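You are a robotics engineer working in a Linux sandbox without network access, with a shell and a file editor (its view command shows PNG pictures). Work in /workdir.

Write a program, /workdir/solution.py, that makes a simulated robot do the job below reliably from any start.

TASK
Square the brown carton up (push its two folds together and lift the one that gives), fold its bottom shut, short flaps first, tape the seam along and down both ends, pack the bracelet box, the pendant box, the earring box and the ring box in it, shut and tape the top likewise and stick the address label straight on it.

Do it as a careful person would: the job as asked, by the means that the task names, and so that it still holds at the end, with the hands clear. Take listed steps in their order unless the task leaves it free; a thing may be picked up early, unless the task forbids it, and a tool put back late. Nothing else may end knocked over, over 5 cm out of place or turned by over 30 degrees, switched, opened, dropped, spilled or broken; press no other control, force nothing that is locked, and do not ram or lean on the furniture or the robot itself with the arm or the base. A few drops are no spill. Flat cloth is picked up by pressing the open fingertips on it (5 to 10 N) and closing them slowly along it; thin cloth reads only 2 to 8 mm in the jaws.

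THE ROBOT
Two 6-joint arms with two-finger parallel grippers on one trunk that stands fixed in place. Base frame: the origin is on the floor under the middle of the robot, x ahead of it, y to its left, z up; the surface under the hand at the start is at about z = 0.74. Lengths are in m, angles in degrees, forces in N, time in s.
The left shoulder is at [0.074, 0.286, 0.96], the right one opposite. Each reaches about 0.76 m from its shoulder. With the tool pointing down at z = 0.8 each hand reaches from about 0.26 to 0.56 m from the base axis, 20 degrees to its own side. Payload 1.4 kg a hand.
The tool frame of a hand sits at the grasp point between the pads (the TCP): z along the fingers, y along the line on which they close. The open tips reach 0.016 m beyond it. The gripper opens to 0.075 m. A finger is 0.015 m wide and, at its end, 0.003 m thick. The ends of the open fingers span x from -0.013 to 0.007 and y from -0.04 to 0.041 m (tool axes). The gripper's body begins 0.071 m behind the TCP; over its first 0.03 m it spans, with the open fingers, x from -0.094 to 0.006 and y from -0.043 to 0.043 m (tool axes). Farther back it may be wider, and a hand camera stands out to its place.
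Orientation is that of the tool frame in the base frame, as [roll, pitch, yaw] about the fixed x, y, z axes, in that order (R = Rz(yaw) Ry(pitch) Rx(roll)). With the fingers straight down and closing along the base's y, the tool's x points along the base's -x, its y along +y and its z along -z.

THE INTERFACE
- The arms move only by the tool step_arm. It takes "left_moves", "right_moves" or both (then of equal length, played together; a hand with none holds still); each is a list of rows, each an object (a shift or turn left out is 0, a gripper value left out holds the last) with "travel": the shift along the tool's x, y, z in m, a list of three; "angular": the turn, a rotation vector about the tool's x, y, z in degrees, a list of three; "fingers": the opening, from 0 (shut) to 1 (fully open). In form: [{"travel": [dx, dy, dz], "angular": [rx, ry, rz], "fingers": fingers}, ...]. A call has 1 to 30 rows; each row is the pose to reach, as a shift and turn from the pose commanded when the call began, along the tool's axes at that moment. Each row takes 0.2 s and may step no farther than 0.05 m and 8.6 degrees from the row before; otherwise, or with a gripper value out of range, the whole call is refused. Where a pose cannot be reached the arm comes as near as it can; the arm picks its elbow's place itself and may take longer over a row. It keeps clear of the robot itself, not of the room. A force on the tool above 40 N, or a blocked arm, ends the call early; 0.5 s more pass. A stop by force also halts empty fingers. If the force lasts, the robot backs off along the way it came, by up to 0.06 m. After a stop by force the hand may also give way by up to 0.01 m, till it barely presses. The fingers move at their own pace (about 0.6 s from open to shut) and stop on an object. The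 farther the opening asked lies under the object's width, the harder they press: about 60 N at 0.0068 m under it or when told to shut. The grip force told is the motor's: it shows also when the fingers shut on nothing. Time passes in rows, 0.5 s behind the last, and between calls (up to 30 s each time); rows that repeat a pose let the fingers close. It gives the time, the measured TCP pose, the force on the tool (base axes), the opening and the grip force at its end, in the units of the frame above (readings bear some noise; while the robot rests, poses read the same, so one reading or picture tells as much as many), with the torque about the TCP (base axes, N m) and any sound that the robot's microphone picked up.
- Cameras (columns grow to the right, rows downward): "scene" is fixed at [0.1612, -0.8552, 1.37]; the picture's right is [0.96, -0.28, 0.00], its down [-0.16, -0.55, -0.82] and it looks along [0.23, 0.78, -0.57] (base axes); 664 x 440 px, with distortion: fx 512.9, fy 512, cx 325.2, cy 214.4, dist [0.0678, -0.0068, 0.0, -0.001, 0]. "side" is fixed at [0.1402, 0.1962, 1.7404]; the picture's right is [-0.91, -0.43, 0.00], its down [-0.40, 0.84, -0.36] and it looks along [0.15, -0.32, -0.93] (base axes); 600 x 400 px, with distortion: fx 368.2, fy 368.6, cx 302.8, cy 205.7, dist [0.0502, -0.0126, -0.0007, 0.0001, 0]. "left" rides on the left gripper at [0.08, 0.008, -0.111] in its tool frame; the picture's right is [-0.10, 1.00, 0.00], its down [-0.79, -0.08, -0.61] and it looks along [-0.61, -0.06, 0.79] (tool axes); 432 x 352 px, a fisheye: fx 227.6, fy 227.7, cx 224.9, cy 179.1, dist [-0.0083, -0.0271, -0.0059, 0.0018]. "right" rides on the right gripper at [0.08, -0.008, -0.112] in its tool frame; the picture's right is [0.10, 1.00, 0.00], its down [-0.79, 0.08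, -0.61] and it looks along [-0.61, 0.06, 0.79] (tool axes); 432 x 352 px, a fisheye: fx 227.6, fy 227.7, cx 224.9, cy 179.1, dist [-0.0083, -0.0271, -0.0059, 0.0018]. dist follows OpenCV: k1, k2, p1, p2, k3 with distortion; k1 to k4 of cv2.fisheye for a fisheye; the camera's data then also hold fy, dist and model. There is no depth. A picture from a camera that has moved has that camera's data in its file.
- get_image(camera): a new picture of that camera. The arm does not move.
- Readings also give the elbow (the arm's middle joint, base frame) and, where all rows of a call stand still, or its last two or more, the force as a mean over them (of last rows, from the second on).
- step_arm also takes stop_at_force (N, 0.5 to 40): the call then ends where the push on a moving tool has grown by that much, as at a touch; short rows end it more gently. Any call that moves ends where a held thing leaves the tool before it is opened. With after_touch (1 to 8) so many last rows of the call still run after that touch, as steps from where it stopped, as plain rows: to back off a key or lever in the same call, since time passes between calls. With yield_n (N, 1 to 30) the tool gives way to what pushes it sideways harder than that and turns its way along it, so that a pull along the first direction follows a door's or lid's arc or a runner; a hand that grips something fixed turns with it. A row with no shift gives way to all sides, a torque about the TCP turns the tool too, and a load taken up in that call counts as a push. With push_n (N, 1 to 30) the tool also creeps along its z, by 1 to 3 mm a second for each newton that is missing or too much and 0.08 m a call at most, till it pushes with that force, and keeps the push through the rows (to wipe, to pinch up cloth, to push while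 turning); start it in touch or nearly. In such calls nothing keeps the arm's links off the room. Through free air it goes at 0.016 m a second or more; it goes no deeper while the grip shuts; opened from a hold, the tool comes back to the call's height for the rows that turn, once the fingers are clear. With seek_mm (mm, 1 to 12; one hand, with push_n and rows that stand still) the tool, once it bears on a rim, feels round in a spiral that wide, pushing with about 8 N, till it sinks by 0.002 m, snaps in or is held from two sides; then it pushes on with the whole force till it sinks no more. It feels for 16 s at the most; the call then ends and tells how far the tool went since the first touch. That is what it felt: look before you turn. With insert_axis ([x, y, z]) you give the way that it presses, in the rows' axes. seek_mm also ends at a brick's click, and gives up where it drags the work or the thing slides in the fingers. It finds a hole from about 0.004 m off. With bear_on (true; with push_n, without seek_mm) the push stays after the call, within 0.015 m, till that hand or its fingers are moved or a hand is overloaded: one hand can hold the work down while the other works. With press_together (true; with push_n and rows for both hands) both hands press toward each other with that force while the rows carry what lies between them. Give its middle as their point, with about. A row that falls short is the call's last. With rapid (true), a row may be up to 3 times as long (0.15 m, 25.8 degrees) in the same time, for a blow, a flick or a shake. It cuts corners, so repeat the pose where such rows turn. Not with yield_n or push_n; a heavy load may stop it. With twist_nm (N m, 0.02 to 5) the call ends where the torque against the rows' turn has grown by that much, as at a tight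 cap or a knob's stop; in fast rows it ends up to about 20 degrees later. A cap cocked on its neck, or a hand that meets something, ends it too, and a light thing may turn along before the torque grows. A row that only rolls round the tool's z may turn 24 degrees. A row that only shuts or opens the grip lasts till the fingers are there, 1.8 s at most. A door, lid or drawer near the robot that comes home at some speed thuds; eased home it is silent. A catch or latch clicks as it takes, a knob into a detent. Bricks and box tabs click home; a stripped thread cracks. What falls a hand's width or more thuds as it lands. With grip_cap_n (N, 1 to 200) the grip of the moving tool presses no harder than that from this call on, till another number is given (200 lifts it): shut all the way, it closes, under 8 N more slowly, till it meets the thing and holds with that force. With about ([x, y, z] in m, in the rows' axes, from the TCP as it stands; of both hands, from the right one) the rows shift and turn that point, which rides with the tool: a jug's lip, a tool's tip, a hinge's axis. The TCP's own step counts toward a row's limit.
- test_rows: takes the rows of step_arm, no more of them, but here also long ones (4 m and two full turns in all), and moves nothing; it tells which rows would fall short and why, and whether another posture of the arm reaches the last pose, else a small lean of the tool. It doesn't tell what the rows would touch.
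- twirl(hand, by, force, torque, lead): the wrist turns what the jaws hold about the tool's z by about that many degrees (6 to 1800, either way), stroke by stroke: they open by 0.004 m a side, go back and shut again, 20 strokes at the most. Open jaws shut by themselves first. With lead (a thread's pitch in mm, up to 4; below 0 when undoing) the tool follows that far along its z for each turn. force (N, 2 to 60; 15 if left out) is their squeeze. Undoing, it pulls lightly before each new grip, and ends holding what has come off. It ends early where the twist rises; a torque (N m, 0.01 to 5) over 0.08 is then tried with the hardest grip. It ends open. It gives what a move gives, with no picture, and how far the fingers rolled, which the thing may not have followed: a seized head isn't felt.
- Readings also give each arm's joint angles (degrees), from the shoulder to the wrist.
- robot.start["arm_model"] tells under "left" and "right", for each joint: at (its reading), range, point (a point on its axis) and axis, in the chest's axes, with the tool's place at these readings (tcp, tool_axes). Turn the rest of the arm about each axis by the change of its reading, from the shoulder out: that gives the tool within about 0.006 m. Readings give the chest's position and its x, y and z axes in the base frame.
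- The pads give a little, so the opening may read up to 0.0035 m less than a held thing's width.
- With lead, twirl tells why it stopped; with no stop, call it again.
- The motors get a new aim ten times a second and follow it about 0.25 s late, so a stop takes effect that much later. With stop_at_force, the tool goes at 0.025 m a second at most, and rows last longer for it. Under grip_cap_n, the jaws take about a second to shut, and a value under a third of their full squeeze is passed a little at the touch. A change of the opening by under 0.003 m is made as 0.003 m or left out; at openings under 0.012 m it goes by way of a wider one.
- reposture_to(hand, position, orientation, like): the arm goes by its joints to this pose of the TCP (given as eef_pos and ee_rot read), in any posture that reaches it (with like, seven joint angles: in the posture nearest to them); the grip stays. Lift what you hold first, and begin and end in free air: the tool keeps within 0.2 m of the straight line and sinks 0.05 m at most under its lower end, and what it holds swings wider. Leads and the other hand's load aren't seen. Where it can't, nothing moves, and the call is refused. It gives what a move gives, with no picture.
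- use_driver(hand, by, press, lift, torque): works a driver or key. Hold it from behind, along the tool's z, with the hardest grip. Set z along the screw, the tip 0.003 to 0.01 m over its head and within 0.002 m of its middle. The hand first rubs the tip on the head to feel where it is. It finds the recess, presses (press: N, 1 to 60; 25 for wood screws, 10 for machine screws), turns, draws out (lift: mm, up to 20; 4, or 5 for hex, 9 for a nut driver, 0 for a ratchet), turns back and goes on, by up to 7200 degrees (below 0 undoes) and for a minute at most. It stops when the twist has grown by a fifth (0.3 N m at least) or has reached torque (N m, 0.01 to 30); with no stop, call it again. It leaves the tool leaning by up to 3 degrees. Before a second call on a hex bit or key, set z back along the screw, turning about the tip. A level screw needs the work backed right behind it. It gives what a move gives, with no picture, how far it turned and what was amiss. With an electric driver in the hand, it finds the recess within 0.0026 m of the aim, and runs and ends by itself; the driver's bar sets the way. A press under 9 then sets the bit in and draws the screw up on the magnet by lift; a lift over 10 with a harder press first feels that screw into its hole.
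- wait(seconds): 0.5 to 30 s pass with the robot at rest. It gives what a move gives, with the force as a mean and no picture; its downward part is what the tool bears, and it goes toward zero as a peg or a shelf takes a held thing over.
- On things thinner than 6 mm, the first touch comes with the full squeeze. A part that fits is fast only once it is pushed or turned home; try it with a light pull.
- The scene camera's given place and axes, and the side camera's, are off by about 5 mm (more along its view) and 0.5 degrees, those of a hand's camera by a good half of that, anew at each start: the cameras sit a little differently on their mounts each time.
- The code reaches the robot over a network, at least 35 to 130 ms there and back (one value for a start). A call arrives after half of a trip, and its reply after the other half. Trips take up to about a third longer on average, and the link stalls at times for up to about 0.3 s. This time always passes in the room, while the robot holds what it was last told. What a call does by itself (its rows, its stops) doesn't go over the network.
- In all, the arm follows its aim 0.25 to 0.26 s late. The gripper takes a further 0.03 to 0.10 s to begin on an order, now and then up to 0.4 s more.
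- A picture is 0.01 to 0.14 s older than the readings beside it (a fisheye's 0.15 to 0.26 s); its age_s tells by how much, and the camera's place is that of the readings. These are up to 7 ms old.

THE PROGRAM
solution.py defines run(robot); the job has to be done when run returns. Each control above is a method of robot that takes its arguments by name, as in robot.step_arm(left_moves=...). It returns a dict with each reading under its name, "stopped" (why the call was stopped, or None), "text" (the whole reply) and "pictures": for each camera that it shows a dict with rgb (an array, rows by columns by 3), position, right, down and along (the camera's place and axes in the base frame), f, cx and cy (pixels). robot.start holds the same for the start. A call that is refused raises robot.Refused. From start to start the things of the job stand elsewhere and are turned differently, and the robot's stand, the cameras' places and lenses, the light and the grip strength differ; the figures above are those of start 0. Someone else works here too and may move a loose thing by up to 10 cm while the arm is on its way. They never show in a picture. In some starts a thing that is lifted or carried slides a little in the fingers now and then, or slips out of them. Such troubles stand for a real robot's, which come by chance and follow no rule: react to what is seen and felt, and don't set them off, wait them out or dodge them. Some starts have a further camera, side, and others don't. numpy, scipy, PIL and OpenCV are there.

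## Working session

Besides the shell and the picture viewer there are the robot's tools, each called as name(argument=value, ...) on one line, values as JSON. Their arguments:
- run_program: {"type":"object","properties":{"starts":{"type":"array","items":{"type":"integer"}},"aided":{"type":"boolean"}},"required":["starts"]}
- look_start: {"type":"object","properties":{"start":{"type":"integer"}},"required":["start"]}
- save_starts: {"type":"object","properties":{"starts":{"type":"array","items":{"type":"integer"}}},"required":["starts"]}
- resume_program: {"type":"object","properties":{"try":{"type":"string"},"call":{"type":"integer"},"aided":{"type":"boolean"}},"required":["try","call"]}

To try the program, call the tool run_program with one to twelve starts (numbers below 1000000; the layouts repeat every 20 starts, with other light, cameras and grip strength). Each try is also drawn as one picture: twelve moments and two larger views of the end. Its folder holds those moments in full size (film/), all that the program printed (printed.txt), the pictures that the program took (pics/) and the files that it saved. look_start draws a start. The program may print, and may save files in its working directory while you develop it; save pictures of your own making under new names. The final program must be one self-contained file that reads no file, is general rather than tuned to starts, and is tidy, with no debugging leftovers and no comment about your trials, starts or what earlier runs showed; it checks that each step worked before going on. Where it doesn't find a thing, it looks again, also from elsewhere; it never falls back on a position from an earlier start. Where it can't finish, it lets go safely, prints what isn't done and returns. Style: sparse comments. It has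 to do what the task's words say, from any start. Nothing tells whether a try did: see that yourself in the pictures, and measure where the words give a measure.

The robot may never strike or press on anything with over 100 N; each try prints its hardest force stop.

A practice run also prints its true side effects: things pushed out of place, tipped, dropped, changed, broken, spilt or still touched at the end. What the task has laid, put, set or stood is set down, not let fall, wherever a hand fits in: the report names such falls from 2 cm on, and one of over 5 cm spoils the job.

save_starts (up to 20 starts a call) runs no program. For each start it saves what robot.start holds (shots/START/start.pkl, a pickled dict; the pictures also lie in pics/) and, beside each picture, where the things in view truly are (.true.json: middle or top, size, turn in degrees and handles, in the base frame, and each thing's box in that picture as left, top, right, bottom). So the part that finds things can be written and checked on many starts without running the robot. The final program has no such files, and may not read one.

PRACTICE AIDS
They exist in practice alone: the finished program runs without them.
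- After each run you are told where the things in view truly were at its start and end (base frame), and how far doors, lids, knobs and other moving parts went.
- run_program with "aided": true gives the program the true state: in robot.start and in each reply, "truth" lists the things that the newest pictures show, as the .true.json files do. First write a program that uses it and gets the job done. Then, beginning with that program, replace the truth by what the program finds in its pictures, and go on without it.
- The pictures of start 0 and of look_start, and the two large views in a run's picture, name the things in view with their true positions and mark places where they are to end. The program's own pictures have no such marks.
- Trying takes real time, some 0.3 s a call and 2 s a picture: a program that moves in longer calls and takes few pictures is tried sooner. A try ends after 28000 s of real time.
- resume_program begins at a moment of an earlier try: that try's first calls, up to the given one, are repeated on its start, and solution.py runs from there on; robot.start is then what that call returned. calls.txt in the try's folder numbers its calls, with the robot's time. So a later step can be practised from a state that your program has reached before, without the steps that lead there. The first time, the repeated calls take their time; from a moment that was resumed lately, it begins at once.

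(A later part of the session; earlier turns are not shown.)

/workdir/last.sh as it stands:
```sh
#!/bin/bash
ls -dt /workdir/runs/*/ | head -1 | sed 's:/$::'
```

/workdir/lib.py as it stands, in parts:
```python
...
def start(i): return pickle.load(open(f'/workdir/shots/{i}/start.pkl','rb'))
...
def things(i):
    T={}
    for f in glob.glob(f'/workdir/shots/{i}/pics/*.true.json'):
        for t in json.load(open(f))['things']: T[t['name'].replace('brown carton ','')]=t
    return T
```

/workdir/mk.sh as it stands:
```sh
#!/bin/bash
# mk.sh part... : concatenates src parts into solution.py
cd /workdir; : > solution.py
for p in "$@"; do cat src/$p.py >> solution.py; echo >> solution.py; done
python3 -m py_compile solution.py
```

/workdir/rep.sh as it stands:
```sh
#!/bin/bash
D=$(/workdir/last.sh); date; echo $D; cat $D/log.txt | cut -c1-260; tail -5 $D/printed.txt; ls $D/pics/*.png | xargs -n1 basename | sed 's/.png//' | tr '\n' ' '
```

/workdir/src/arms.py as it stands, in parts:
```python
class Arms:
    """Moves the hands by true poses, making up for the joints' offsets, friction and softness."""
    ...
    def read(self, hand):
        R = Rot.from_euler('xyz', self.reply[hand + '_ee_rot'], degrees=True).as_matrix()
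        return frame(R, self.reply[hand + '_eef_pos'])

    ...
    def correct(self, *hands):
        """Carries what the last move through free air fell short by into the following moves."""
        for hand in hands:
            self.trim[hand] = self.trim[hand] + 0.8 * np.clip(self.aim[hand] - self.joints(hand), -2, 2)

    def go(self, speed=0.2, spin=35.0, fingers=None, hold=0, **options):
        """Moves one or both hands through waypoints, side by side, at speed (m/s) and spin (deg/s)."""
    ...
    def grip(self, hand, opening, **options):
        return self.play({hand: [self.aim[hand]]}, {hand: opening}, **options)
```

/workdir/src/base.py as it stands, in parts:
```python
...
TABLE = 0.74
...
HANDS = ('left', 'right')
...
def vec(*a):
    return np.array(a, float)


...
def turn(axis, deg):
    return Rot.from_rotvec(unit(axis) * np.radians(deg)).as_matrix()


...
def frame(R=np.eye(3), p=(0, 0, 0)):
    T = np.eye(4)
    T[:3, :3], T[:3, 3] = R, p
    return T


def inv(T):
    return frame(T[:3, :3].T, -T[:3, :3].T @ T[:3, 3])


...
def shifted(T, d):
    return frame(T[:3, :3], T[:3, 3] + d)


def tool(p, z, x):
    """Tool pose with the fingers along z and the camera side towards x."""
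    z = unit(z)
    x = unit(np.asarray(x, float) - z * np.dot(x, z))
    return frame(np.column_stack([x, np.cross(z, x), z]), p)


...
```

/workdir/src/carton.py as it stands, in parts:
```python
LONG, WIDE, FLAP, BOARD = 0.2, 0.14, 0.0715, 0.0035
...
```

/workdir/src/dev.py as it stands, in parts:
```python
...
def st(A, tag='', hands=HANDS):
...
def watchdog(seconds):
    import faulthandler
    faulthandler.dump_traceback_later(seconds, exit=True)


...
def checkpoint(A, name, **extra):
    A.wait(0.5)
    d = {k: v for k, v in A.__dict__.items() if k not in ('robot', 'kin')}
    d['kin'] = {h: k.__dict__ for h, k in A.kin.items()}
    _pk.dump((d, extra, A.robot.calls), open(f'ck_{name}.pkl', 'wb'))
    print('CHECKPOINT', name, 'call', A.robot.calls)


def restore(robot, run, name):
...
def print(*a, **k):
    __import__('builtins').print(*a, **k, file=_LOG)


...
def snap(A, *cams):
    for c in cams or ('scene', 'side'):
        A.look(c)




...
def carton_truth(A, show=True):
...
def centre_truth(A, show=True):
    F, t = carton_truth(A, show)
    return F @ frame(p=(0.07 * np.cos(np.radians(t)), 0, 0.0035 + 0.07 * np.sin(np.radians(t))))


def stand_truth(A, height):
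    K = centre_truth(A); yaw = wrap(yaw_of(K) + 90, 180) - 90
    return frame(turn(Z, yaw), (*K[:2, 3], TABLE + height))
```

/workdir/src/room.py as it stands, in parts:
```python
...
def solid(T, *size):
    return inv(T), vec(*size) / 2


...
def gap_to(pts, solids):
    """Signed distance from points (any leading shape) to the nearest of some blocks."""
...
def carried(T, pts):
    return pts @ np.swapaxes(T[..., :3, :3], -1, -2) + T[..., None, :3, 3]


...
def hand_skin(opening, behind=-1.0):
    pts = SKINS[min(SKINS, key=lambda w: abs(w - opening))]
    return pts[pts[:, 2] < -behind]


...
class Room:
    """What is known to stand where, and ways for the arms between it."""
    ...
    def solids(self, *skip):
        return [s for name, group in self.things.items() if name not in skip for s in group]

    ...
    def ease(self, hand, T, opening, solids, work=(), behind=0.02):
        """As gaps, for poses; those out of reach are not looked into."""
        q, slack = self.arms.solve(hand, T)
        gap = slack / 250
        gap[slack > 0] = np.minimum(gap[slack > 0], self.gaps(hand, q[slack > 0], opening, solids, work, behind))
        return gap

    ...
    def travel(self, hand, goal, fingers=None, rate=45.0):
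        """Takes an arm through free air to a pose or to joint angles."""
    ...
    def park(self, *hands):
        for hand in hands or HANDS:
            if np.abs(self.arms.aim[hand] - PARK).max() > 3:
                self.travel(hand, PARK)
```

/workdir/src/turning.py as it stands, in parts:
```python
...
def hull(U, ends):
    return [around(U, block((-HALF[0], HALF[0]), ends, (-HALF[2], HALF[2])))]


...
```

```bash
cd /workdir; cat src/vision.py src/survey.py; cat lib.py; cat src/x.py; cat show.py; sed -n '/^def run/,$p' runs/038_start17/solution.py
```

```text
def bilinear(image, px):
    m = px.astype(np.float32)
    return cv2.remap(image, m[..., 0], m[..., 1], cv2.INTER_LINEAR, borderMode=cv2.BORDER_CONSTANT, borderValue=np.nan)


def nudge(T, d):
    """T shifted by d[:3] (m) and turned by d[3:] (degrees) about its own origin."""
    return frame(Rot.from_rotvec(d[3:], degrees=True).as_matrix() @ T[:3, :3], T[:3, 3] + d[:3])


def block(x, y, z):
    return np.array([(a, b, c) for a in x for b in y for c in z], float)


def hand_shape(opening):
    """Convex pieces of a hand in its tool frame."""
    pieces = [block((-0.094, 0.007), (-0.045, 0.045), (-0.1, -0.071)),
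              block((-0.075, -0.014), (-0.03, 0.03), (-0.21, -0.1)),
              block((0.068, 0.103), (-0.02, 0.02), (-0.142, -0.105)),
              block((-0.015, 0.07), (-0.012, 0.012), (-0.145, -0.125))]
    for side in (-1, 1):
        y = lambda thick: side * (opening / 2 + vec(0, thick))
        pieces.append(np.vstack([block((-0.006, 0.007), y(0.003), (0.016,)), block((-0.056, 0.007), y(0.028), (-0.05,))]))
        pieces.append(block((-0.094, 0.007), side * (opening / 2 + vec(-0.015, 0.028)), (-0.072, -0.05)))
    return pieces


def silhouette(view, pieces, grow=0):
    mask = np.zeros(view.rgb.shape[:2], np.uint8)
    for piece in pieces:
        s = np.linspace(0, 1, 5)[:, None, None, None]
        pts = (s * piece[:, None] + (1 - s) * piece[None]).reshape(-1, 3)
        local = at(inv(view.T), pts)
        pts = pts[local[:, 2] > 0.25 * np.linalg.norm(local, axis=1)]
        if len(pts) > 2:
            cv2.fillConvexPoly(mask, cv2.convexHull(np.round(view.project(pts)).astype(np.int32)), 1)
    return cv2.dilate(mask, np.ones((2 * grow + 1,) * 2, np.uint8)) > 0


def robot_mask(arms, view):
    """Pixels that the robot hides, or that lie outside a fisheye's circle."""
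    pieces = []
    for hand, (q, opening) in view.hands.items():
        kin = arms.kin[hand]
        if hand == view.name:
            shape = hand_shape(opening)
            pieces += [at(view.T @ inv(arms.mount[hand]), p) for p in shape[:2] + shape[4:]]
            continue
        pieces += [at(kin.forward(q), p) for p in hand_shape(opening)]
        joints = kin.joint_places(q)
        cube = block(*[(-0.042, 0.042)] * 3)
        pieces += [np.vstack([a + cube, b + cube]) for a, b in zip(joints, joints[1:])]
    mask = silhouette(view, pieces, 4)
    if view.fisheye:
        v, u = np.indices(mask.shape)
        mask |= np.hypot((u - view.c[0]) / view.f[0], (v - view.c[1]) / view.f[1]) > 0.97
    return mask


def brownness(arms, view):
    rgb = cv2.GaussianBlur(view.rgb.astype(np.float32), (0, 0), 0.6)
    image = rgb[..., 0] - rgb[..., 2]
    image[robot_mask(arms, view)] = np.nan
    return image


def samples(segments, step=0.006):
    pts, dirs = [], []
    for p, q in np.asarray(segments, float):
        n = max(1, int(np.linalg.norm(q - p) / step))
        pts.append(p + np.outer((np.arange(n) + 0.5) / n, q - p))
        dirs.append(np.tile(unit(q - p), (n, 1)))
    return np.vstack(pts), np.vstack(dirs)


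def find_edges(image, px, normals, reach):
    """Where the image falls most steeply along each normal, and by how much."""
    s = np.arange(-reach - 1, reach + 1.01, 0.5)
    profile = bilinear(image, px[:, None] + normals[:, None] * s[None, :, None])
    fall = np.nan_to_num(profile[:, :-4] - profile[:, 4:])
    k, i = np.clip(fall.argmax(1), 1, fall.shape[1] - 2), np.arange(len(px))
    a, b, c = fall[i, k - 1], fall[i, k], fall[i, k + 1]
    shift = s[k + 2] + 0.25 * np.clip((a - c) / np.minimum(a - 2 * b + c, -1e-6), -2, 2)
    return px + normals * shift[:, None], b * (a != 0) * (c != 0)


def locate_camera(view, image, pts, dirs, reaches=(30, 20, 12, 7, 4, 3)):
    """Corrects a camera's pose from a known anticlockwise outline; returns it, its information and the share found."""
    d, scale = np.zeros(6), vec(0.02, 0.02, 0.02, 5, 5, 5)
    for reach in reaches:
        px = view.project(pts, nudge(view.T, d))
        t = view.project(pts + 0.001 * dirs, nudge(view.T, d)) - px
        normals = np.column_stack([-t[:, 1], t[:, 0]]) / np.linalg.norm(t, axis=1, keepdims=True)
        found, strength = find_edges(image, px, normals, reach)
        ok = strength > max(3, 0.3 * np.percentile(strength, 80))
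        miss = lambda d: np.r_[((view.project(pts[ok], nudge(view.T, d)) - found[ok]) * normals[ok]).sum(1), 0.5 * d / scale]
        fit = least_squares(miss, d, loss='soft_l1' if reach > 7 else 'cauchy', f_scale=max(reach / 8, 0.5),
                            x_scale=scale, max_nfev=15)
        d = fit.x
    return nudge(view.T, d), fit.jac.T @ fit.jac, np.sum(np.abs(fit.fun[:-6]) < 1) / len(pts)


def flat_outline():
    corners = [(-0.0975, -0.119), (0.2385, -0.119), (0.2385, -0.05), (0.2415, -0.046), (0.2415, 0.046), (0.2385, 0.05),
               (0.2385, 0.119), (-0.0975, 0.119), (-0.0975, 0.05), (-0.1005, 0.044), (-0.1005, -0.044), (-0.0975, -0.05)]
    segments = [((*p, 0), (*q, 0)) for p, q in zip(corners, corners[1:] + corners[:1]) if np.hypot(*np.subtract(p, q)) > 0.02]
    pts, dirs = samples(segments)
    pts[:, 2] = np.interp(pts[:, 0], (-0.1, 0.04), (0.0065, 0.0115))
    return pts, dirs


def on_table(x, y, yaw):
    return frame(turn(Z, yaw), (x, y, TABLE))


def yaw_of(T):
    return np.degrees(np.arctan2(T[1, 0], T[0, 0]))


def twist(A, B):
    return np.r_[A[:3, 3] - B[:3, 3], rotvec(A[:3, :3] @ B[:3, :3].T)]


def calibrate(arms, sightings, flat):
    """Joint offsets, camera places and the flat carton's pose that best explain the cameras' poses relative to it."""
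    names = list(HANDS) + list(arms.fixed)
    spread = np.r_[0.05, 0.05, 10, [0.7, 0.7, 0.7, 3, 3, 3] * 2, [0.002] * 3 + [0.3] * 3, [0.002] * 3 + [0.3] * 3,
                   ([0.005] * 3 + [0.5] * 3) * len(arms.fixed)]
    weights = []
    for name, q, _, information in sightings:
        noise = np.linalg.inv(information) * 2 + np.diag(vec(0.001, 0.001, 0.001, 0.1, 0.1, 0.1) ** 2)
        if name in HANDS:
            T, J = arms.kin[name].jacobian(q)
            J[:3] += np.cross(J[3:].T, T[:3, :3] @ arms.mount[name][:3, 3]).T
            J[:3] *= np.pi / 180
            noise += J @ np.diag(vec(0.1, 0.15, 0.15, 0.3, 0.3, 0.5) ** 2) @ J.T
        weights.append(np.linalg.cholesky(np.linalg.inv(noise)).T)

    def unpack(x):
        x = x * spread
        cameras = {n: nudge(arms.given[n], x[15 + 6 * i:21 + 6 * i]) for i, n in enumerate(names)}
        return on_table(*(x[:3] + (*flat[:2, 3], yaw_of(flat)))), dict(left=x[3:9], right=x[9:15]), cameras

    def miss(x):
        carton, offset, cameras = unpack(x)
        errors = []
        for (name, q, seen, _), W in zip(sightings, weights):
            T = arms.kin[name].forward(q + offset[name]) @ cameras[name] if name in HANDS else cameras[name]
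            errors.append(W @ twist(T, carton @ seen))
        return np.r_[np.concatenate(errors), x]

    rough = least_squares(miss, np.zeros(len(spread)), loss='soft_l1', f_scale=2.0, max_nfev=6)
    fit = least_squares(miss, rough.x, loss='cauchy', f_scale=3.0, max_nfev=20)
    flat, offset, cameras = unpack(fit.x)
    for hand in HANDS:
        arms.aim[hand] = arms.aim[hand] + offset[hand] - arms.offset[hand]
        arms.offset[hand], arms.mount[hand] = offset[hand], cameras[hand]
    arms.fixed = {c: cameras[c] for c in arms.fixed}
    return flat, np.sqrt((fit.fun[:6 * len(sightings)].reshape(-1, 6) ** 2).mean(1))


HAND_POINTS = np.vstack(hand_shape(0.075))


def survey_postures(arms, hand, flat, count=7):
    """Varied postures, high above the table, from which the hand's camera sees the flat carton."""
    kin, side = arms.kin[hand], 1 if hand == 'left' else -1
    view = View(arms.robot.start['pictures'][hand])
    view.name, view.hands, view.T = hand, {hand: (None, 0.075)}, arms.mount[hand]
    hidden = robot_mask(arms, view)
    rim = at(flat, flat_outline()[0][::6])
    bearing = rim.mean(0) - kin.points[0]
    bearing = -side * np.degrees(np.arctan2(bearing[1], bearing[0]))
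    rng, good = np.random.default_rng(0), []
    for _ in range(2500):
        q = rng.uniform((bearing - 35, -5, 50, 15, 50, -85), (bearing + 15, 55, 120, 82, 130, 85))
        T = kin.forward(q)
        pts = at(T, HAND_POINTS)
        if not 0.875 < pts[:, 2].min() < 0.97 or pts[:, 0].min() < 0.17 or pts[:, 0].max() > flat[0, 3] + 0.17:
            continue
        u, v = view.project(rim, T @ arms.mount[hand]).astype(int).T
        inside = (u > 15) & (u < hidden.shape[1] - 15) & (v > 15) & (v < hidden.shape[0] - 15)
        seen = np.sum(~hidden[v[inside], u[inside]]) / len(rim)
        good.append((seen - 0.5 * np.linalg.norm(at(T, arms.mount[hand][:3, 3]) - rim.mean(0)), q))
    pool = np.array([q for _, q in sorted(good, key=lambda g: -g[0])[:max(count, len(good) // 5)]])
    chosen = [pool[0]]
    for _ in range(count - 1):
        gap = np.min([np.linalg.norm((pool - q) / vec(15, 20, 25, 20, 20, 50), axis=1) for q in chosen], axis=0)
        chosen.append(pool[gap.argmax()])
    return sorted(chosen, key=lambda q: q[5])


def survey(arms, flat):
    """Calibrates arms and cameras on the flat carton; returns its pose."""
    arms.swing(left=PARK, right=PARK, fingers=0.075)
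    views = [arms.look(camera) for camera in arms.fixed]
    for hand in HANDS:
        for q in survey_postures(arms, hand, flat):
            arms.swing(**{hand: q}, hold=1)
            views.append(arms.look(hand))
            arms.learn(hand)
        arms.swing(**{hand: PARK})
    images = [brownness(arms, view) for view in views]
    readings = [v.hands[v.name][0] - arms.offset[v.name] if v.name in HANDS else None for v in views]
    pts, dirs = flat_outline()
    for reaches, least in (((30, 20, 12, 7, 4, 3), 0.6), ((12, 7, 4, 3), 0.5)):
        sightings = []
        for view, image, q in zip(views, images, readings):
            name = view.name
            view.T = arms.fixed[name] if q is None else arms.kin[name].forward(q + arms.offset[name]) @ arms.mount[name]
            T, information, share = locate_camera(view, image, at(flat, pts), dirs @ flat[:3, :3].T, reaches)
            print(name, round(share, 2), np.round(twist(T, view.T) * vec(1e3, 1e3, 1e3, 1, 1, 1), 1))
            if share > least and apart(T, view.T)[0] < 0.05:
                sightings.append((name, q, inv(flat) @ T, information))
        flat, misfit = calibrate(arms, sightings, flat)
        print('misfit', np.round(misfit, 1), '\noffset', arms.offset, '\nflat', flat[:3, 3], yaw_of(flat))
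    return flat
import pickle, json, glob, os, sys
for _p in ('base','arms','vision','room','carton','dev'): exec(open(f'/workdir/src/{_p}.py').read())
def start(i): return pickle.load(open(f'/workdir/shots/{i}/start.pkl','rb'))
def loadview(f):
    d=json.load(open(f[:-4]+'.json')); d['rgb']=cv2.imread(f)[:,:,::-1]; return View(d)
_s=start(0)
KIN={h:Kinematics(_s['arm_model'][h],vec(0,0,0.96)) for h in HANDS}
def ik(h,T): return KIN[h].solve(T)
import builtins; P=builtins.print
def ortho(v,F,xr,yr,res=0.0005):
    xs=np.arange(xr[0],xr[1],res); ys=np.arange(yr[1],yr[0],-res)
    g=np.stack(np.meshgrid(xs,ys),-1); g=np.concatenate([g,g[...,:1]*0],-1)
    px=v.project(at(F,g)).astype(np.float32)
    im=cv2.remap(v.rgb[:,:,::-1].copy(),px[...,0],px[...,1],cv2.INTER_CUBIC)
    return np.clip((im/max(np.percentile(im,97),1)*0.92)**0.7*255,0,255).astype(np.uint8)
def grid(im,xr,yr,res=0.0005,step=0.02):
    o=im.copy()
    for x in np.arange(np.ceil(xr[0]/step)*step,xr[1],step):
        c=int(round((x-xr[0])/res)); cv2.line(o,(c,0),(c,im.shape[0]),(255,255,0),1); cv2.putText(im,f'{x*100:.0f}',(c+2,12),0,0.4,(0,255,255)); cv2.putText(o,f'{x*100:.0f}',(c+2,12),0,0.4,(0,255,255))
    for y in np.arange(np.ceil(yr[0]/step)*step,yr[1],step):
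        r=int(round((yr[1]-y)/res)); cv2.line(o,(0,r),(im.shape[1],r),(255,255,0),1); cv2.putText(im,f'{y*100:.0f}',(2,r-2),0,0.4,(0,255,255)); cv2.putText(o,f'{y*100:.0f}',(2,r-2),0,0.4,(0,255,255))
    return cv2.addWeighted(im,0.75,o,0.25,0)
def tile(ims,cols,name='a'):
    H=max(i.shape[0] for i in ims);W=max(i.shape[1] for i in ims)
    ims=[np.pad(i,((0,H-i.shape[0]),(0,W-i.shape[1]),(0,0))) for i in ims]
    while len(ims)%cols: ims.append(ims[0]*0)
    cv2.imwrite(f'/workdir/v/{name}.png',np.vstack([np.hstack(ims[r:r+cols]) for r in range(0,len(ims),cols)]))
def things(i):
    T={}
    for f in glob.glob(f'/workdir/shots/{i}/pics/*.true.json'):
        for t in json.load(open(f))['things']: T[t['name'].replace('brown carton ','')]=t
    return T
def run(robot):
    watchdog(900)
    A,e=restore(robot,'038_start17','stand'); snap(A); room=Room(A); room.things['carton']=hull(centre_truth(A),(-0.12,0.12))
    fold_short_flaps(room,stand_truth(A,0.1675))
    checkpoint(A,'short')
#!/usr/bin/env python3
"""show.py out scale cols file[:x0,y0,x1,y1] ... -> v/out.png"""
import sys, cv2, numpy as np, os
out, scale, cols = sys.argv[1], float(sys.argv[2]), int(sys.argv[3])
ims=[]
for a in sys.argv[4:]:
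    f,_,c=a.partition(':')
    im=cv2.imread(f)
    if im is None: print('missing',f); continue
    if c:
        x0,y0,x1,y1=map(int,c.split(',')); im=im[y0:y1,x0:x1]
    g=np.percentile(im,97)
    im=np.clip((im/ max(g,1)*0.92)**0.75*255,0,255).astype(np.uint8)
    im=cv2.resize(im,None,fx=scale,fy=scale,interpolation=cv2.INTER_CUBIC if scale>1 else cv2.INTER_AREA)
    cv2.putText(im,os.path.basename(f)[:-4],(3,14),0,0.5,(0,255,255),1)
    ims.append(im)
H=max(i.shape[0] for i in ims);W=max(i.shape[1] for i in ims)
ims=[np.pad(i,((0,H-i.shape[0]),(0,W-i.shape[1]),(0,0))) for i in ims]
while len(ims)%cols: ims.append(ims[0]*0)
cv2.imwrite(f'/workdir/v/{out}.png',np.vstack([np.hstack(ims[r:r+cols]) for r in range(0,len(ims),cols)]))
def run(robot):
    watchdog(900)
    A,e=restore(robot,'034_start17','rest'); snap(A); F,t=carton_truth(A); room=Room(A)
    TL=tool((0,0,0),(0.3,0.42,-1),(-1,0.15,0)); cl=CORN[np.argmax(at(TL,CORN)@vec(0,1,-0.5))]
    def C(t,F,b=-0.095):
        o=np.interp(t,(40,90),(0.0,0.005)); r=np.interp(t,(40,90),(0.13,0.115)); t=np.radians(t)
        return tip(F,(0.1+r*np.cos(t)+o*np.sin(t),b,0.003+r*np.sin(t)-o*np.cos(t)),(-0.5,0.2,-1),-Y)
    N=tool((0,0,0),(0.3,0.8,-1),(-1,0.15,0))
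    L=lambda a,b,z: F@shifted(N,vec(a,b,z)-at(N,cl))
    A.go(left=[L(-0.04,-0.15,0.17),L(-0.04,-0.135,0.03),L(-0.04,-0.108,0.025)],right=[shifted(C(t-15,F,-0.02),0.12*Z),C(t-15,F,-0.02)],hold=1)
    A.go(left=L(-0.04,-0.108,0.007),speed=0.03,hold=2,push=dict(left=-Z*12)); snap(A,'side')
    A.go(right=[C(u,F,-0.02) for u in np.arange(40,141,1)],speed=0.1,hold=1); A.wait(15); carton_truth(A)
    A.go(right=[C(u,F,-0.02) for u in range(140,69,-5)],speed=0.1,hold=1); carton_truth(A)
    A.go(left=A.told('left'),push=dict(left=0*Z))
    A.go(left=L(-0.04,-0.135,0.03),speed=0.05)
    A.go(left=L(-0.04,-0.15,0.17),right=shifted(A.told('right'),vec(0,-0.03,0.06)))
    K=centre_truth(A); room.things['carton']=hull(K,(-0.12,0.12)); room.park(); snap(A); checkpoint(A,'side')
    stand_up(room,centre_truth(A),HALF[1],(0.40,-0.15,-70)); snap(A)
    checkpoint(A,'stand')
    fold_short_flaps(room,stand_truth(A,0.1675),carton_truth(A,False)[1])
    checkpoint(A,'short')
```

View /workdir/start0/pics/000_scene.png

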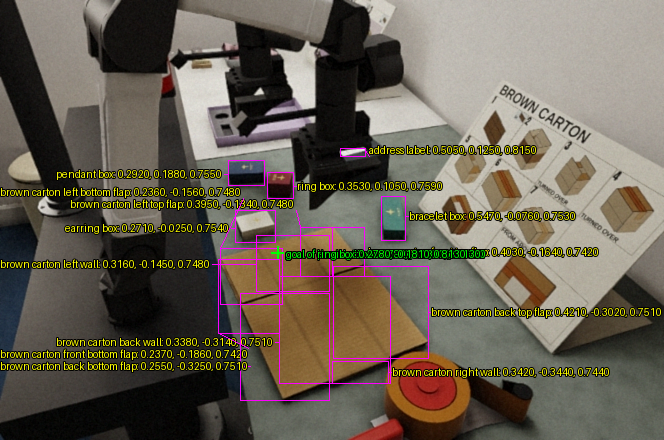

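```bash
cd /workdir; ls runs | tail -8; cut -c1-230 runs/039_start17/log.txt | head -40; echo; grep -A60 "CHECKPOINT stand" runs/038_start17/log.txt | cut -c1-230; sed -n '/^def fold_pair/,/^import/p' runs/038_start17/solution.py | head -60
```

```text
032_start17
033_start17
034_start17
035_start17
036_start17
037_start17
038_start17
039_start17
    carton c[ 0.398 -0.14   0.859] rpy[-90.   -0.  -70.5] skew 84 bot[-0.0, 1.3, -0.3, nan] top[1.3, -0.0, nan, nan] n8 err0.3
    carton c[ 0.398 -0.14   0.859] rpy[-90.   -0.  -70.5] skew 84 bot[-0.0, 1.3, -0.3, nan] top[1.3, -0.0, nan, nan] n8 err0.3
left (0.01375, np.float64(0.024999999999999828), 35, 0)
right (0.009583333333333334, np.float64(0.015587737428556849), 5, 8)
   route left 2 1 -0.008 [0.032 0.032]
   route right 2 1 -0.0 [0.032 0.013]
[177.6] beside stop=None | l p[ 0.357 -0.016  0.964] lag[ 2  1 -6] 1.8d F[-1 -1  4] w39.6 | r p[ 0.441 -0.273  0.971] lag[-1 -2 -2] 0.5d F[ 8 -1  2] w39.9
    carton c[ 0.399 -0.14   0.859] rpy[-90.   -0.  -70.6] skew 84 bot[-0.0, 1.3, -0.3, 0.1] top[nan, -0.0, nan, -0.0] n10 err0.3
[179.7] 15.0 stop=None | l p[ 0.365 -0.039  0.962] lag[  0  11 -10] 3.4d F[-7 12 -4] w39.6 | r p[ 0.434 -0.242  0.975] lag[ 4 -3 -1] 0.9d F[ 9 -3  3] w39.9
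    carton c[ 0.397 -0.137  0.859] rpy[-90.   -0.  -69.8] skew 84 bot[-0.0, 12.4, -0.3, 8.5] top[nan, -0.0, nan, -0.0] n10 err0.7
[181.2] 30.0 stop=None | l p[ 0.368 -0.049  0.956] lag[ -3  14 -12] 4.0d F[-7 12 -3] w39.6 | r p[ 0.432 -0.236  0.973] lag[  6 -10   3] 2.8d F[-6 -6 -1] w39.9
    carton c[ 0.37  -0.134  0.859] rpy[-90.    0.  -58.1] skew 72 bot[-0.7, 19.1, -3.7, 10.3] top[nan, -0.0, nan, -0.0] n10 err0.5
[182.6] 45.0 stop=None | l p[ 0.367 -0.055  0.951] lag[-7 20 -8] 5.5d F[-9 13  1] w39.3 | r p[ 0.43  -0.23   0.964] lag[  7 -13   3] 3.8d F[-7 -5  0] w39.9
    carton c[ 0.37  -0.139  0.859] rpy[-90.1  -0.  -56.6] skew 72 bot[-1.7, 28.6, -7.3, 13.5] top[nan, -0.0, nan, -0.0] n10 err0.6
[184.0] 60.0 stop=None | l p[ 0.368 -0.062  0.939] lag[-10  22  -8] 6.1d F[-10  16   1] w39.6 | r p[ 0.43  -0.232  0.951] lag[  9 -23   2] 6.1d F[-5 -5  1] w39.9
    carton c[ 0.377 -0.129  0.859] rpy[-90.   -0.  -45.9] skew 63 bot[-4.8, 30.2, -13.1, 15.2] top[nan, -0.0, nan, -0.0] n10 err0.5
[185.4] 75.0 stop=None | l p[ 0.367 -0.068  0.93 ] lag[-14  22  -5] 6.3d F[-11  18   3] w39.3 | r p[ 0.434 -0.232  0.942] lag[ 14 -28   7] 7.5d F[-6 -6  4] w39.9
    carton c[ 0.377 -0.123  0.859] rpy[-90.   -0.  -39.9] skew 55 bot[-7.7, 29.9, -16.8, 16.6] top[nan, -0.0, nan, -0.0] n10 err0.7
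[186.8] 90.0 stop=None | l p[ 0.366 -0.07   0.926] lag[-15  24   4] 6.0d F[-10  17   7] w39.3 | r p[ 0.44  -0.231  0.939] lag[ 20 -29  18] 8.5d F[-7 -6  9] w39.9
    carton c[ 0.377 -0.121  0.859] rpy[-90.1  -0.1 -38. ] skew 53 bot[-9.0, 30.5, -18.4, 17.6] top[nan, -0.0, nan, -0.0] n10 err0.5
[188.3] 105.0 stop=None | l p[ 0.367 -0.07   0.917] lag[-15  23   9] 5.7d F[ 0  4 17] w38.9 | r p[ 0.449 -0.231  0.927] lag[ 29 -29  19] 9.6d F[ 2 -6 14] w39.9
    carton c[ 0.379 -0.114  0.859] rpy[-90.    0.  -34.7] skew 49 bot[-11.8, 30.0, -20.1, 19.7] top[nan, -0.8, nan, -0.0] n10 err0.6
[189.7] 120.0 stop=None | l p[ 0.366 -0.071  0.915] lag[-14  19  19] 3.9d F[ 0  2 16] w38.9 | r p[ 0.452 -0.231  0.921] lag[ 31 -25  26] 9.8d F[ 2 -4 17] w39.6
    carton c[ 0.378 -0.112  0.859] rpy[-89.9  -0.  -33.6] skew 48 bot[-11.4, 22.0, -19.2, 17.9] top[nan, -0.8, nan, -0.0] n10 err0.7
[191.1] 135.0 stop=None | l p[ 0.365 -0.071  0.914] lag[-12  12  29] 2.0d F[-4  1 18] w38.9 | r p[ 0.451 -0.233  0.919] lag[ 28 -20  34] 9.0d F[ 3 -3 21] w39.6
    carton c[ 0.377 -0.113  0.859] rpy[-90.   -0.1 -33.4] skew 48 bot[-13.1, 19.2, -17.9, 15.6] top[nan, -0.8, nan, -0.0] n10 err0.6
0.045417923302835214
    carton c[ 0.378 -0.113  0.859] rpy[-90.1  -0.  -33.3] skew 48 bot[-13.8, 18.8, -17.9, 15.3] top[nan, -0.8, nan, -0.0] n10 err0.6
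    carton c[ 0.393 -0.112  0.859] rpy[-90.1  -0.  -45.9] skew 69 bot[-1.2, 13.8, -7.0, 6.9] top[nan, -0.8, nan, -0.0] n10 err0.7
CHECKPOINT short call 116

CHECKPOINT stand call 94
    carton c[ 0.398 -0.14   0.859] rpy[-90.   -0.  -70.5] skew 84 bot[-0.0, 1.3, -0.3, nan] top[1.3, -0.0, nan, nan] n8 err0.3
left (np.float64(0.010833306640238028), 35, 0, 0)
right (np.float64(0.012518475714762814), 25, 20, 0)
   route left 2 1 -0.011 [0.032 0.032]
   route right 2 1 -0.003 [0.032 0.01 ]
[177.9] beside stop=None | l p[ 0.327 -0.021  0.963] lag[ 3  1 -6] 1.6d F[ 0 -1  2] w0.0 | r p[ 0.47  -0.274  0.967] lag[-1 -1 -3] 0.2d F[ 9 -2  2] w0.0
    carton c[ 0.399 -0.14   0.859] rpy[-90.   -0.  -70.6] skew 84 bot[-0.0, 1.3, -0.3, 0.1] top[nan, -0.0, nan, -0.0] n10 err0.3
[180.0] 15 stop=None | l p[ 0.339 -0.054  0.967] lag[ 1  6 -8] 2.1d F[-6 10 -3] w0.0 | r p[ 0.465 -0.24   0.978] lag[ 7 -5  3] 1.9d F[ 9 -3  4] w0.0
    carton c[ 0.391 -0.148  0.859] rpy[-90.1   0.  -63.5] skew 87 bot[-0.0, 5.6, -0.3, 5.5] top[nan, -0.0, nan, -0.0] n10 err0.5
[181.6] 45 stop=None | l p[ 0.342 -0.07   0.949] lag[ -5  15 -10] 4.3d F[-7 12 -2] w0.0 | r p[ 0.466 -0.224  0.967] lag[ 16 -15   8] 4.6d F[-6 -4 -2] w0.0
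    carton c[ 0.391 -0.167  0.859] rpy[-90.    0.  -51.4] skew 88 bot[-0.0, 26.1, -0.3, 11.7] top[nan, -0.0, nan, -0.0] n10 err0.5
[183.2] 75 stop=None | l p[ 0.349 -0.085  0.927] lag[-12  11  -7] 4.5d F[-10  10   1] w0.0 | r p[ 0.453 -0.209  0.943] lag[ 16 -11   7] 4.5d F[ 3 -3  4] w0.0
    carton c[ 0.404 -0.188  0.859] rpy[-90.    0.1 -48.5] skew 91 bot[-0.0, 68.7, -0.3, 14.3] top[nan, -0.0, nan, -0.0] n10 err0.4
[184.8] 105 stop=None | l p[ 0.371 -0.093  0.902] lag[ 0  2 -5] 1.1d F[-1  0  4] w0.0 | r p[ 0.428 -0.205  0.905] lag[ 0 -6 -3] 2.1d F[ 0 -1  2] w0.0
    carton c[ 0.429 -0.216  0.859] rpy[-90.    0.  -52.9] skew 89 bot[-0.0, 41.5, -0.3, 3.5] top[nan, nan, 0.2, -0.0] n10 err0.5
[186.4] 135 stop=None | l p[ 0.375 -0.087  0.885] lag[ 4 -5  0] 1.2d F[ 5 -7  1] w0.0 | r p[ 0.43  -0.21   0.886] lag[ 1  1 -1] 0.5d F[0 1 3] w0.0
    carton c[ 0.43  -0.216  0.859] rpy[-90.    0.1 -53.2] skew 89 bot[-0.0, 41.5, -0.3, 6.1] top[nan, nan, 0.2, -0.0] n10 err0.5
0.023804941882215887
    carton c[ 0.43  -0.216  0.859] rpy[-90.    0.  -53.2] skew 89 bot[-0.0, 41.5, -0.3, 5.7] top[nan, nan, 0.2, -0.0] n10 err0.4
    carton c[ 0.43  -0.217  0.859] rpy[-90.1   0.  -53.6] skew 88 bot[-0.0, 41.5, -0.3, 2.3] top[nan, -0.0, 0.2, nan] n10 err0.5
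CHECKPOINT short call 110
```

```bash
cd /workdir
cat > src/folding.py <<'EOF'
def hinge(S, k, angle=0.0):
    """Frame of flap k (near, right, far, left) of the mouth S: x along its crease, z along the flap."""
    R = turn(Z, 90 * k)
    return S @ frame(R @ turn(X, -angle), R @ (vec(0, -0.10175, -0.004) if k % 2 else vec(0, -0.07175, 0)))


def flap(S, k, angle=0.0):
    return solid(hinge(S, k, angle) @ frame(p=(0, 0, FLAP / 2)), (LONG, WIDE)[k % 2] - 0.005, BOARD, FLAP)


def wall(S, k):
    return solid(hinge(S, k) @ frame(p=(0, 0, -0.08)), (LONG, WIDE)[k % 2], BOARD, 0.16)


def fingertip(S, p, z, x):
    T = S @ tool(p, z, x)
    return shifted(T, -0.016 * T[:3, 2])


def bend_plan(room, S, k, folds, most):
    """The best hand and poses to take flap k by its edge and turn it inwards; with the room that they leave."""
    reach = (LONG, WIDE)[k % 2] / 2 - 0.025
    grips = np.array([tool((s, 0, FLAP - 0.013), turn(Y, lean) @ -Z, side * X)
                      for s in np.linspace(-reach, reach, 7) for lean in range(-50, 51, 10) for side in (1, -1)])
    angles = np.linspace(0, most, 5)
    poses = np.array([hinge(S, k, a) for a in np.r_[0, angles, 0.62 * most, 0.62 * most]]) @ grips[:, None]
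    poses[:, 0, :3, 3] += 0.05 * Z
    poses[:, -1, :3, 3] += 0.045 * hinge(S, k, 0.62 * most)[:3, 2]
    card = [flap(S, j, folds[j]) for j in range(4) if j != k] + [wall(S, j) for j in range(4)]
    free = np.minimum(gap_to(carried(poses, hand_skin(0.03)), card).min((-1, -2)),
                      gap_to(carried(hinge(S, k) @ grips, hand_skin(0.03, 0.049)), [flap(S, k)]).min(-1))
    poses, free = poses[free > 0], free[free > 0]
    if not len(free):
        return -1.0, None, None
    scores = {hand: np.minimum(room.ease(hand, poses, 0.03, room.solids('carton')).min(1), 1.5 * free) for hand in HANDS}
    hand = max(HANDS, key=lambda h: scores[h].max())
    return scores[hand].max(), hand, list(poses[scores[hand].argmax()])
EOF
cat > t.py <<'EOF'
exec(open('lib.py').read())
exec(open('src/turning.py').read()); exec(open('src/folding.py').read())
class R0: start=start(0)
A=Arms(R0); room=Room(A)
import time
for c in ((0.36,-0.1),(0.40,-0.15),(0.40,-0.05),(0.44,-0.15)):
  for yaw in (-110,-90,-70,-50):
    S=frame(turn(Z,yaw),(*c,TABLE+0.1675)); s=''
    for k in (1,3):
      for most in (45,60):
        g,h,p=bend_plan(room,S,k,[0]*4,most)
        G=inv(hinge(S,k))@p[1] if p else np.eye(4)
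        s+=f' | k{k} {most}: {g*1000:4.0f} {h and h[0]} s{G[0,3]*100:3.0f} l{np.degrees(np.arcsin(G[0,2])):3.0f}'
    P(c,yaw,s)
EOF
time python3 t.py
```

```text
(0.36, -0.1) -110  | k1 45:   13 r s  2 l 40 | k1 60:    1 r s  5 l 50 | k3 45:   23 l s -2 l-40 | k3 60:    7 r s  0 l-30
(0.36, -0.1) -90  | k1 45:   23 r s  2 l 40 | k1 60:    7 r s  0 l 30 | k3 45:   23 r s -2 l-40 | k3 60:    7 r s  0 l-30
(0.36, -0.1) -70  | k1 45:   24 r s -3 l 10 | k1 60:    7 r s  0 l 30 | k3 45:   24 r s  3 l-10 | k3 60:    7 r s  0 l-30
(0.36, -0.1) -50  | k1 45:   24 r s -3 l 10 | k1 60:    7 r s  0 l 30 | k3 45:   24 r s  3 l-10 | k3 60:    7 r s  0 l-30
(0.4, -0.15) -110  | k1 45:   23 r s  2 l 40 | k1 60:    1 r s  4 l 50 | k3 45:   23 r s -2 l-40 | k3 60:    7 r s  0 l-30
(0.4, -0.15) -90  | k1 45:   23 r s  2 l 40 | k1 60:    7 r s  0 l 30 | k3 45:   23 r s -2 l-40 | k3 60:    7 r s  0 l-30
(0.4, -0.15) -70  | k1 45:   24 r s -3 l 10 | k1 60:    7 r s  0 l 30 | k3 45:   24 r s  3 l-10 | k3 60:    7 r s  0 l-30
(0.4, -0.15) -50  | k1 45:   23 r s -3 l 10 | k1 60:    7 r s  0 l 30 | k3 45:   24 r s  3 l-10 | k3 60:    7 r s  0 l-30
(0.4, -0.05) -110  | k1 45:    9 l s  3 l 50 | k1 60:    1 l s  2 l 40 | k3 45:   23 l s -1 l-40 | k3 60:    1 l s  0 l-30
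(0.4, -0.05) -90  | k1 45:   23 r s  2 l 40 | k1 60:    1 r s  2 l 40 | k3 45:   23 r s -2 l-40 | k3 60:    7 r s  0 l-30
(0.4, -0.05) -70  | k1 45:   23 r s  2 l 40 | k1 60:    7 r s  0 l 30 | k3 45:   23 r s -2 l-40 | k3 60:    7 r s  0 l-30
(0.4, -0.05) -50  | k1 45:   23 r s  1 l 40 | k1 60:    7 r s  0 l 30 | k3 45:   23 r s -2 l-40 | k3 60:    7 r s  0 l-30
(0.44, -0.15) -110  | k1 45:   23 r s  2 l 40 | k1 60:    1 r s  5 l 50 | k3 45:   23 r s -2 l-40 | k3 60:    7 r s  0 l-30
(0.44, -0.15) -90  | k1 45:   23 r s  2 l 40 | k1 60:    7 r s  0 l 30 | k3 45:   23 r s -2 l-40 | k3 60:    7 r s  0 l-30
(0.44, -0.15) -70  | k1 45:   24 r s -3 l 10 | k1 60:    7 r s  0 l 30 | k3 45:   23 r s -2 l-40 | k3 60:    7 r s  0 l-30
(0.44, -0.15) -50  | k1 45:   23 r s  1 l 40 | k1 60:    7 r s  0 l 30 | k3 45:   23 r s -2 l-40 | k3 60:    7 r s  0 l-30
real	0m11.288s
user	0m11.030s
sys	0m0.348s
```

```bash
cd /workdir; cat >> src/folding.py <<'EOF'


def bend(room, S, k, folds, most=52):
    arms = room.arms
    gap, hand, path = bend_plan(room, S, k, folds, most); print('bend', k, hand, gap)
    room.travel(hand, path[0], 0.03)
    arms.go(**{hand: path[0]}, hold=1)
    arms.correct(hand)
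    arms.go(**{hand: path[1]}, speed=0.1); st(arms, 'in', [hand])
    arms.grip(hand, 0); st(arms, 'grip', [hand]); carton_truth(arms)
    for T in path[2:6]:
        arms.go(**{hand: T}, speed=0.05, spin=20, hold=1); st(arms, 'bend', [hand]); carton_truth(arms)
    snap(arms, 'scene')
    arms.go(**{hand: path[6]}, speed=0.05, spin=20); carton_truth(arms)
    arms.grip(hand, 0.03)
    arms.go(**{hand: path[7]}, speed=0.1); snap(arms, 'side'); carton_truth(arms)
EOF
cat > src/x.py <<'EOF'
def run(robot):
    watchdog(900)
    A,e=restore(robot,'038_start17','stand'); snap(A,'side'); room=Room(A)
    room.things['carton']=hull(centre_truth(A),(-0.12,0.12))
    bend(room,stand_truth(A,0.1675),3,[0]*4)
    bend(room,stand_truth(A,0.1675),1,[0,0,0,33])
    room.park(); snap(A); carton_truth(A)
    checkpoint(A,'bent')
EOF
./mk.sh base arms vision survey room carton turning folding dev x
```

```text
(no output)
```

resume_program(try="038_start17", call=94, aided=true)

```text
start 17: the program ran to its end; ended at 205 s after 31 calls; force stops 0; side effects: none; picture: runs/040_start17/film.png
truly, at the start (base frame, m): brown carton middle [0.468, -0.131, 0.742], turned -91.0 degrees; bracelet box middle [0.666, -0.05, 0.753], turned 44.0 degrees; brown carton inside top [0.426, -0.131, 0.813], turned -91.0 degrees; pendant box middle [0.543, 0.116, 0.755], turned 130.0 degrees; earring box middle [0.398, 0.126, 0.754], turned -22.0 degrees; ring box middle [0.356, 0.236, 0.759], turned -83.0 degrees; address label middle [0.639, 0.101, 0.815], turned -88.0 degrees; brown carton front bottom flap middle [0.384, -0.13, 0.742], turned to 0.0 degrees (shut 90.0, open 0.0); brown carton left bottom flap middle [0.389, -0.1, 0.748], turned to 0.0 degrees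 (shut 90.0, open 0.0); brown carton back bottom flap middle [0.382, -0.27, 0.751], turned to 0.0 degrees (shut 90.0, open 0.0); care box middle [0.475, 0.455, 0.755], turned -90.0 degrees; brown carton left wall middle [0.469, -0.101, 0.748], turned to 2.0 degrees (shut 90.0, open 0.0); brown carton right bottom flap middle [0.386, -0.3, 0.744], turned to -0.0 degrees (shut 90.0, open 0.0); brown carton back wall middle [0.466, -0.271, 0.751], turned to 178.0 degrees (shut 90.0, open 0.0); brown carton right wall middle [0.466, -0.302, 0.744], turned to 2.0 degrees (shut 90.0, open 0.0); brown carton left top flap middle [0.549, -0.103, 0.748], turned to 0.0 degrees (shut 90.0, open 0.0)
truly, at the end (base frame, m): brown carton middle [0.324, -0.18, 0.859], turned -64.0 degrees; bracelet box middle [0.666, -0.05, 0.753], turned 44.0 degrees; brown carton inside top [0.388, -0.148, 0.901], turned -64.0 degrees; pendant box middle [0.543, 0.116, 0.755], turned 130.0 degrees; earring box middle [0.398, 0.126, 0.754], turned -22.0 degrees; ring box middle [0.356, 0.236, 0.759], turned -83.0 degrees; address label middle [0.639, 0.101, 0.815], turned -88.0 degrees; brown carton front bottom flap middle [0.324, -0.18, 0.943], turned to -0.4 degrees (shut 90.0, open 0.0); brown carton right bottom flap middle [0.428, -0.229, 0.936], turned to 24.0 degrees (shut 90.0, open 0.0); brown carton right wall middle [0.435, -0.242, 0.859], turned to 87.6 degrees (shut 90.0, open 0.0); care box middle [0.475, 0.455, 0.755], turned -90.0 degrees; brown carton right top flap middle [0.434, -0.242, 0.779], turned to -0.0 degrees (shut 90.0, open 0.0); brown carton front top flap middle [0.324, -0.18, 0.775], turned to 1.1 degrees (shut 90.0, open 0.0); brown carton back bottom flap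 middle [0.455, -0.121, 0.943], turned to -0.3 degrees (shut 90.0, open 0.0); brown carton left bottom flap middle [0.35, -0.072, 0.936], turned to 23.1 degrees (shut 90.0, open 0.0); red tape gun middle [0.509, -0.485, 0.769], turned 21.0 degrees
truly, parts that move: brown carton front bottom flap turns from 90 (shut) to 0 (open) degrees: 0 at the start, -0.4 to 0 on the way, -0.4 at the end; brown carton left bottom flap turns from 90 (shut) to 0 (open) degrees: 0 at the start, -1.7 to 50.2 on the way, 23.1 at the end; brown carton back bottom flap turns from 90 (shut) to 0 (open) degrees: 0 at the start, -0.3 to 0 on the way, -0.3 at the end; brown carton left wall turns from 90 (shut) to 0 (open) degrees: 2 at the start, 2 to 87.7 on the way, 87.6 at the end; brown carton right bottom flap turns from 90 (shut) to 0 (open) degrees: -0 at the start, -0 to 51.9 on the way, 24 at the end; brown carton back wall turns from 90 (shut) to 0 (open) degrees: 178 at the start, 92.3 to 178 on the way, 92.4 at the end; brown carton right wall turns from 90 (shut) to 0 (open) degrees: 2 at the start, 2 to 87.7 on the way, 87.6 at the end; brown carton left top flap turns from 90 (shut) to 0 (open) degrees: 0 at the start, 0 to 0 on the way, -0 at the end
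```

```bash
cd /workdir; ./rep.sh
```

```text
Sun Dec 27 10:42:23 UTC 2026
/workdir/runs/040_start17
    carton c[ 0.398 -0.14   0.859] rpy[-90.   -0.  -70.5] skew 84 bot[-0.0, 1.3, -0.3, nan] top[1.3, -0.0, nan, nan] n8 err0.3
    carton c[ 0.398 -0.14   0.859] rpy[-90.   -0.  -70.5] skew 84 bot[-0.0, 1.3, -0.3, nan] top[1.3, -0.0, nan, nan] n8 err0.3
bend 3 right 0.023612291943332128
   route right 3 17 0.0 [0.032 0.013]
[172.3] in stop=None | r p[ 0.337 -0.064  0.961] lag[-1 -2 -1] 1.0d F[8 6 3] w30.0
[173.3] grip stop=None | r p[ 0.341 -0.061  0.961] lag[ 2  1 -1] 0.5d F[7 5 2] w2.6
    carton c[ 0.406 -0.14   0.859] rpy[-90.   -0.  -66.6] skew 85 bot[-0.0, 1.3, -0.3, -1.7] top[1.3, nan, nan, -0.0] n10 err0.4
[174.9] bend stop=None | r p[ 0.345 -0.076  0.96 ] lag[ 2 -2  0] 1.2d F[7 4 3] w2.6
    carton c[ 0.406 -0.143  0.859] rpy[-90.1   0.2 -66.1] skew 86 bot[-0.0, 1.3, -0.3, 10.5] top[1.2, nan, nan, -0.0] n10 err0.5
[176.5] bend stop=None | r p[ 0.349 -0.087  0.956] lag[ 2 -1  0] 1.2d F[8 4 5] w2.6
    carton c[ 0.406 -0.143  0.859] rpy[-90.   0. -66.] skew 86 bot[-0.0, 1.3, -0.3, 23.5] top[1.2, nan, nan, -0.0] n10 err0.5
[178.1] bend stop=None | r p[ 0.354 -0.097  0.951] lag[3 0 2] 0.9d F[0 1 5] w2.6
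    carton c[ 0.407 -0.144  0.859] rpy[-89.9  -0.1 -66.2] skew 86 bot[-0.0, 1.3, -0.3, 37.1] top[1.2, nan, nan, -0.0] n10 err0.6
[179.7] bend stop=None | r p[ 0.357 -0.106  0.942] lag[ 3 -1  3] 0.9d F[1 0 6] w2.6
    carton c[ 0.407 -0.144  0.859] rpy[-89.9  -0.  -66.3] skew 86 bot[-0.4, 1.3, -0.3, 50.2] top[1.2, nan, nan, -0.0] n10 err0.6
    carton c[ 0.405 -0.141  0.859] rpy[-90.2  -0.  -65.3] skew 86 bot[-0.4, 1.3, -0.3, 31.5] top[1.2, nan, nan, -0.0] n10 err0.6
    carton c[ 0.405 -0.142  0.859] rpy[-89.9   0.1 -65.4] skew 86 bot[-0.4, 1.3, -0.3, 23.2] top[1.2, nan, nan, -0.0] n10 err0.6
    carton c[ 0.405 -0.142  0.859] rpy[-89.9   0.1 -65.4] skew 86 bot[-0.4, 1.3, -0.3, 23.2] top[1.2, nan, nan, -0.0] n10 err0.6
bend 1 right 0.013635819521724973
   route right 3 3 -0.003 [-0.013  0.012]
[188.9] in stop=None | r p[ 0.43  -0.245  0.959] lag[-5  1 -3] 1.5d F[9 2 2] w29.7
[189.7] grip stop=None | r p[ 0.435 -0.244  0.96 ] lag[ 0  2 -2] 0.7d F[8 2 3] w2.6
    carton c[ 0.4   -0.145  0.859] rpy[-90.    0.  -62.3] skew 88 bot[-0.4, 0.1, -0.3, 23.1] top[1.2, -0.0, 0.2, nan] n11 err0.5
[191.3] bend stop=None | r p[ 0.427 -0.232  0.96 ] lag[-3  2 -1] 1.4d F[9 2 3] w2.6
    carton c[ 0.398 -0.143  0.86 ] rpy[-90.   -0.6 -63.1] skew 87 bot[-0.4, 11.6, -0.3, 23.1] top[1.2, -0.0, 0.2, nan] n11 err0.5
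[192.8] bend stop=None | r p[ 0.423 -0.22   0.956] lag[-2  2  0] 1.4d F[6 2 3] w2.6
    carton c[ 0.397 -0.141  0.861] rpy[-89.4  -0.8 -62.2] skew 87 bot[-0.4, 24.1, -0.3, 23.1] top[1.2, -0.0, 0.2, nan] n11 err0.7
[194.4] bend stop=None | r p[ 0.418 -0.212  0.948] lag[-2  0 -1] 1.0d F[1 0 4] w2.6
    carton c[ 0.398 -0.142  0.859] rpy[-89.7  -0.2 -62.7] skew 87 bot[-0.4, 38.2, -0.3, 23.1] top[1.1, -0.0, 0.2, nan] n11 err0.5
[196.0] bend stop=None | r p[ 0.415 -0.203  0.937] lag[-1  0 -2] 0.9d F[ 1 -1  5] w2.6
    carton c[ 0.399 -0.142  0.859] rpy[-90.   -0.  -62.6] skew 88 bot[-0.4, 51.9, -0.3, 23.1] top[1.0, -0.0, 0.2, nan] n11 err0.6
    carton c[ 0.4   -0.146  0.86 ] rpy[-90.1  -0.5 -63. ] skew 88 bot[-0.4, 32.5, -0.3, 23.1] top[1.1, -0.0, 0.2, nan] n11 err0.7
    carton c[ 0.399 -0.144  0.859] rpy[-90.    0.  -62.7] skew 88 bot[-0.4, 24.0, -0.3, 23.1] top[1.1, -0.0, 0.2, nan] n11 err0.6
   route right 3 5 -0.003 [-0.014  0.032]
    carton c[ 0.399 -0.144  0.859] rpy[-90.1  -0.  -62.7] skew 88 bot[-0.4, 24.0, -0.3, 23.1] top[1.1, -0.0, nan, nan] n8 err0.6
CHECKPOINT bent call 125
125_side 135_scene 139_side 149_scene 153_side 155_scene 156_side 
```

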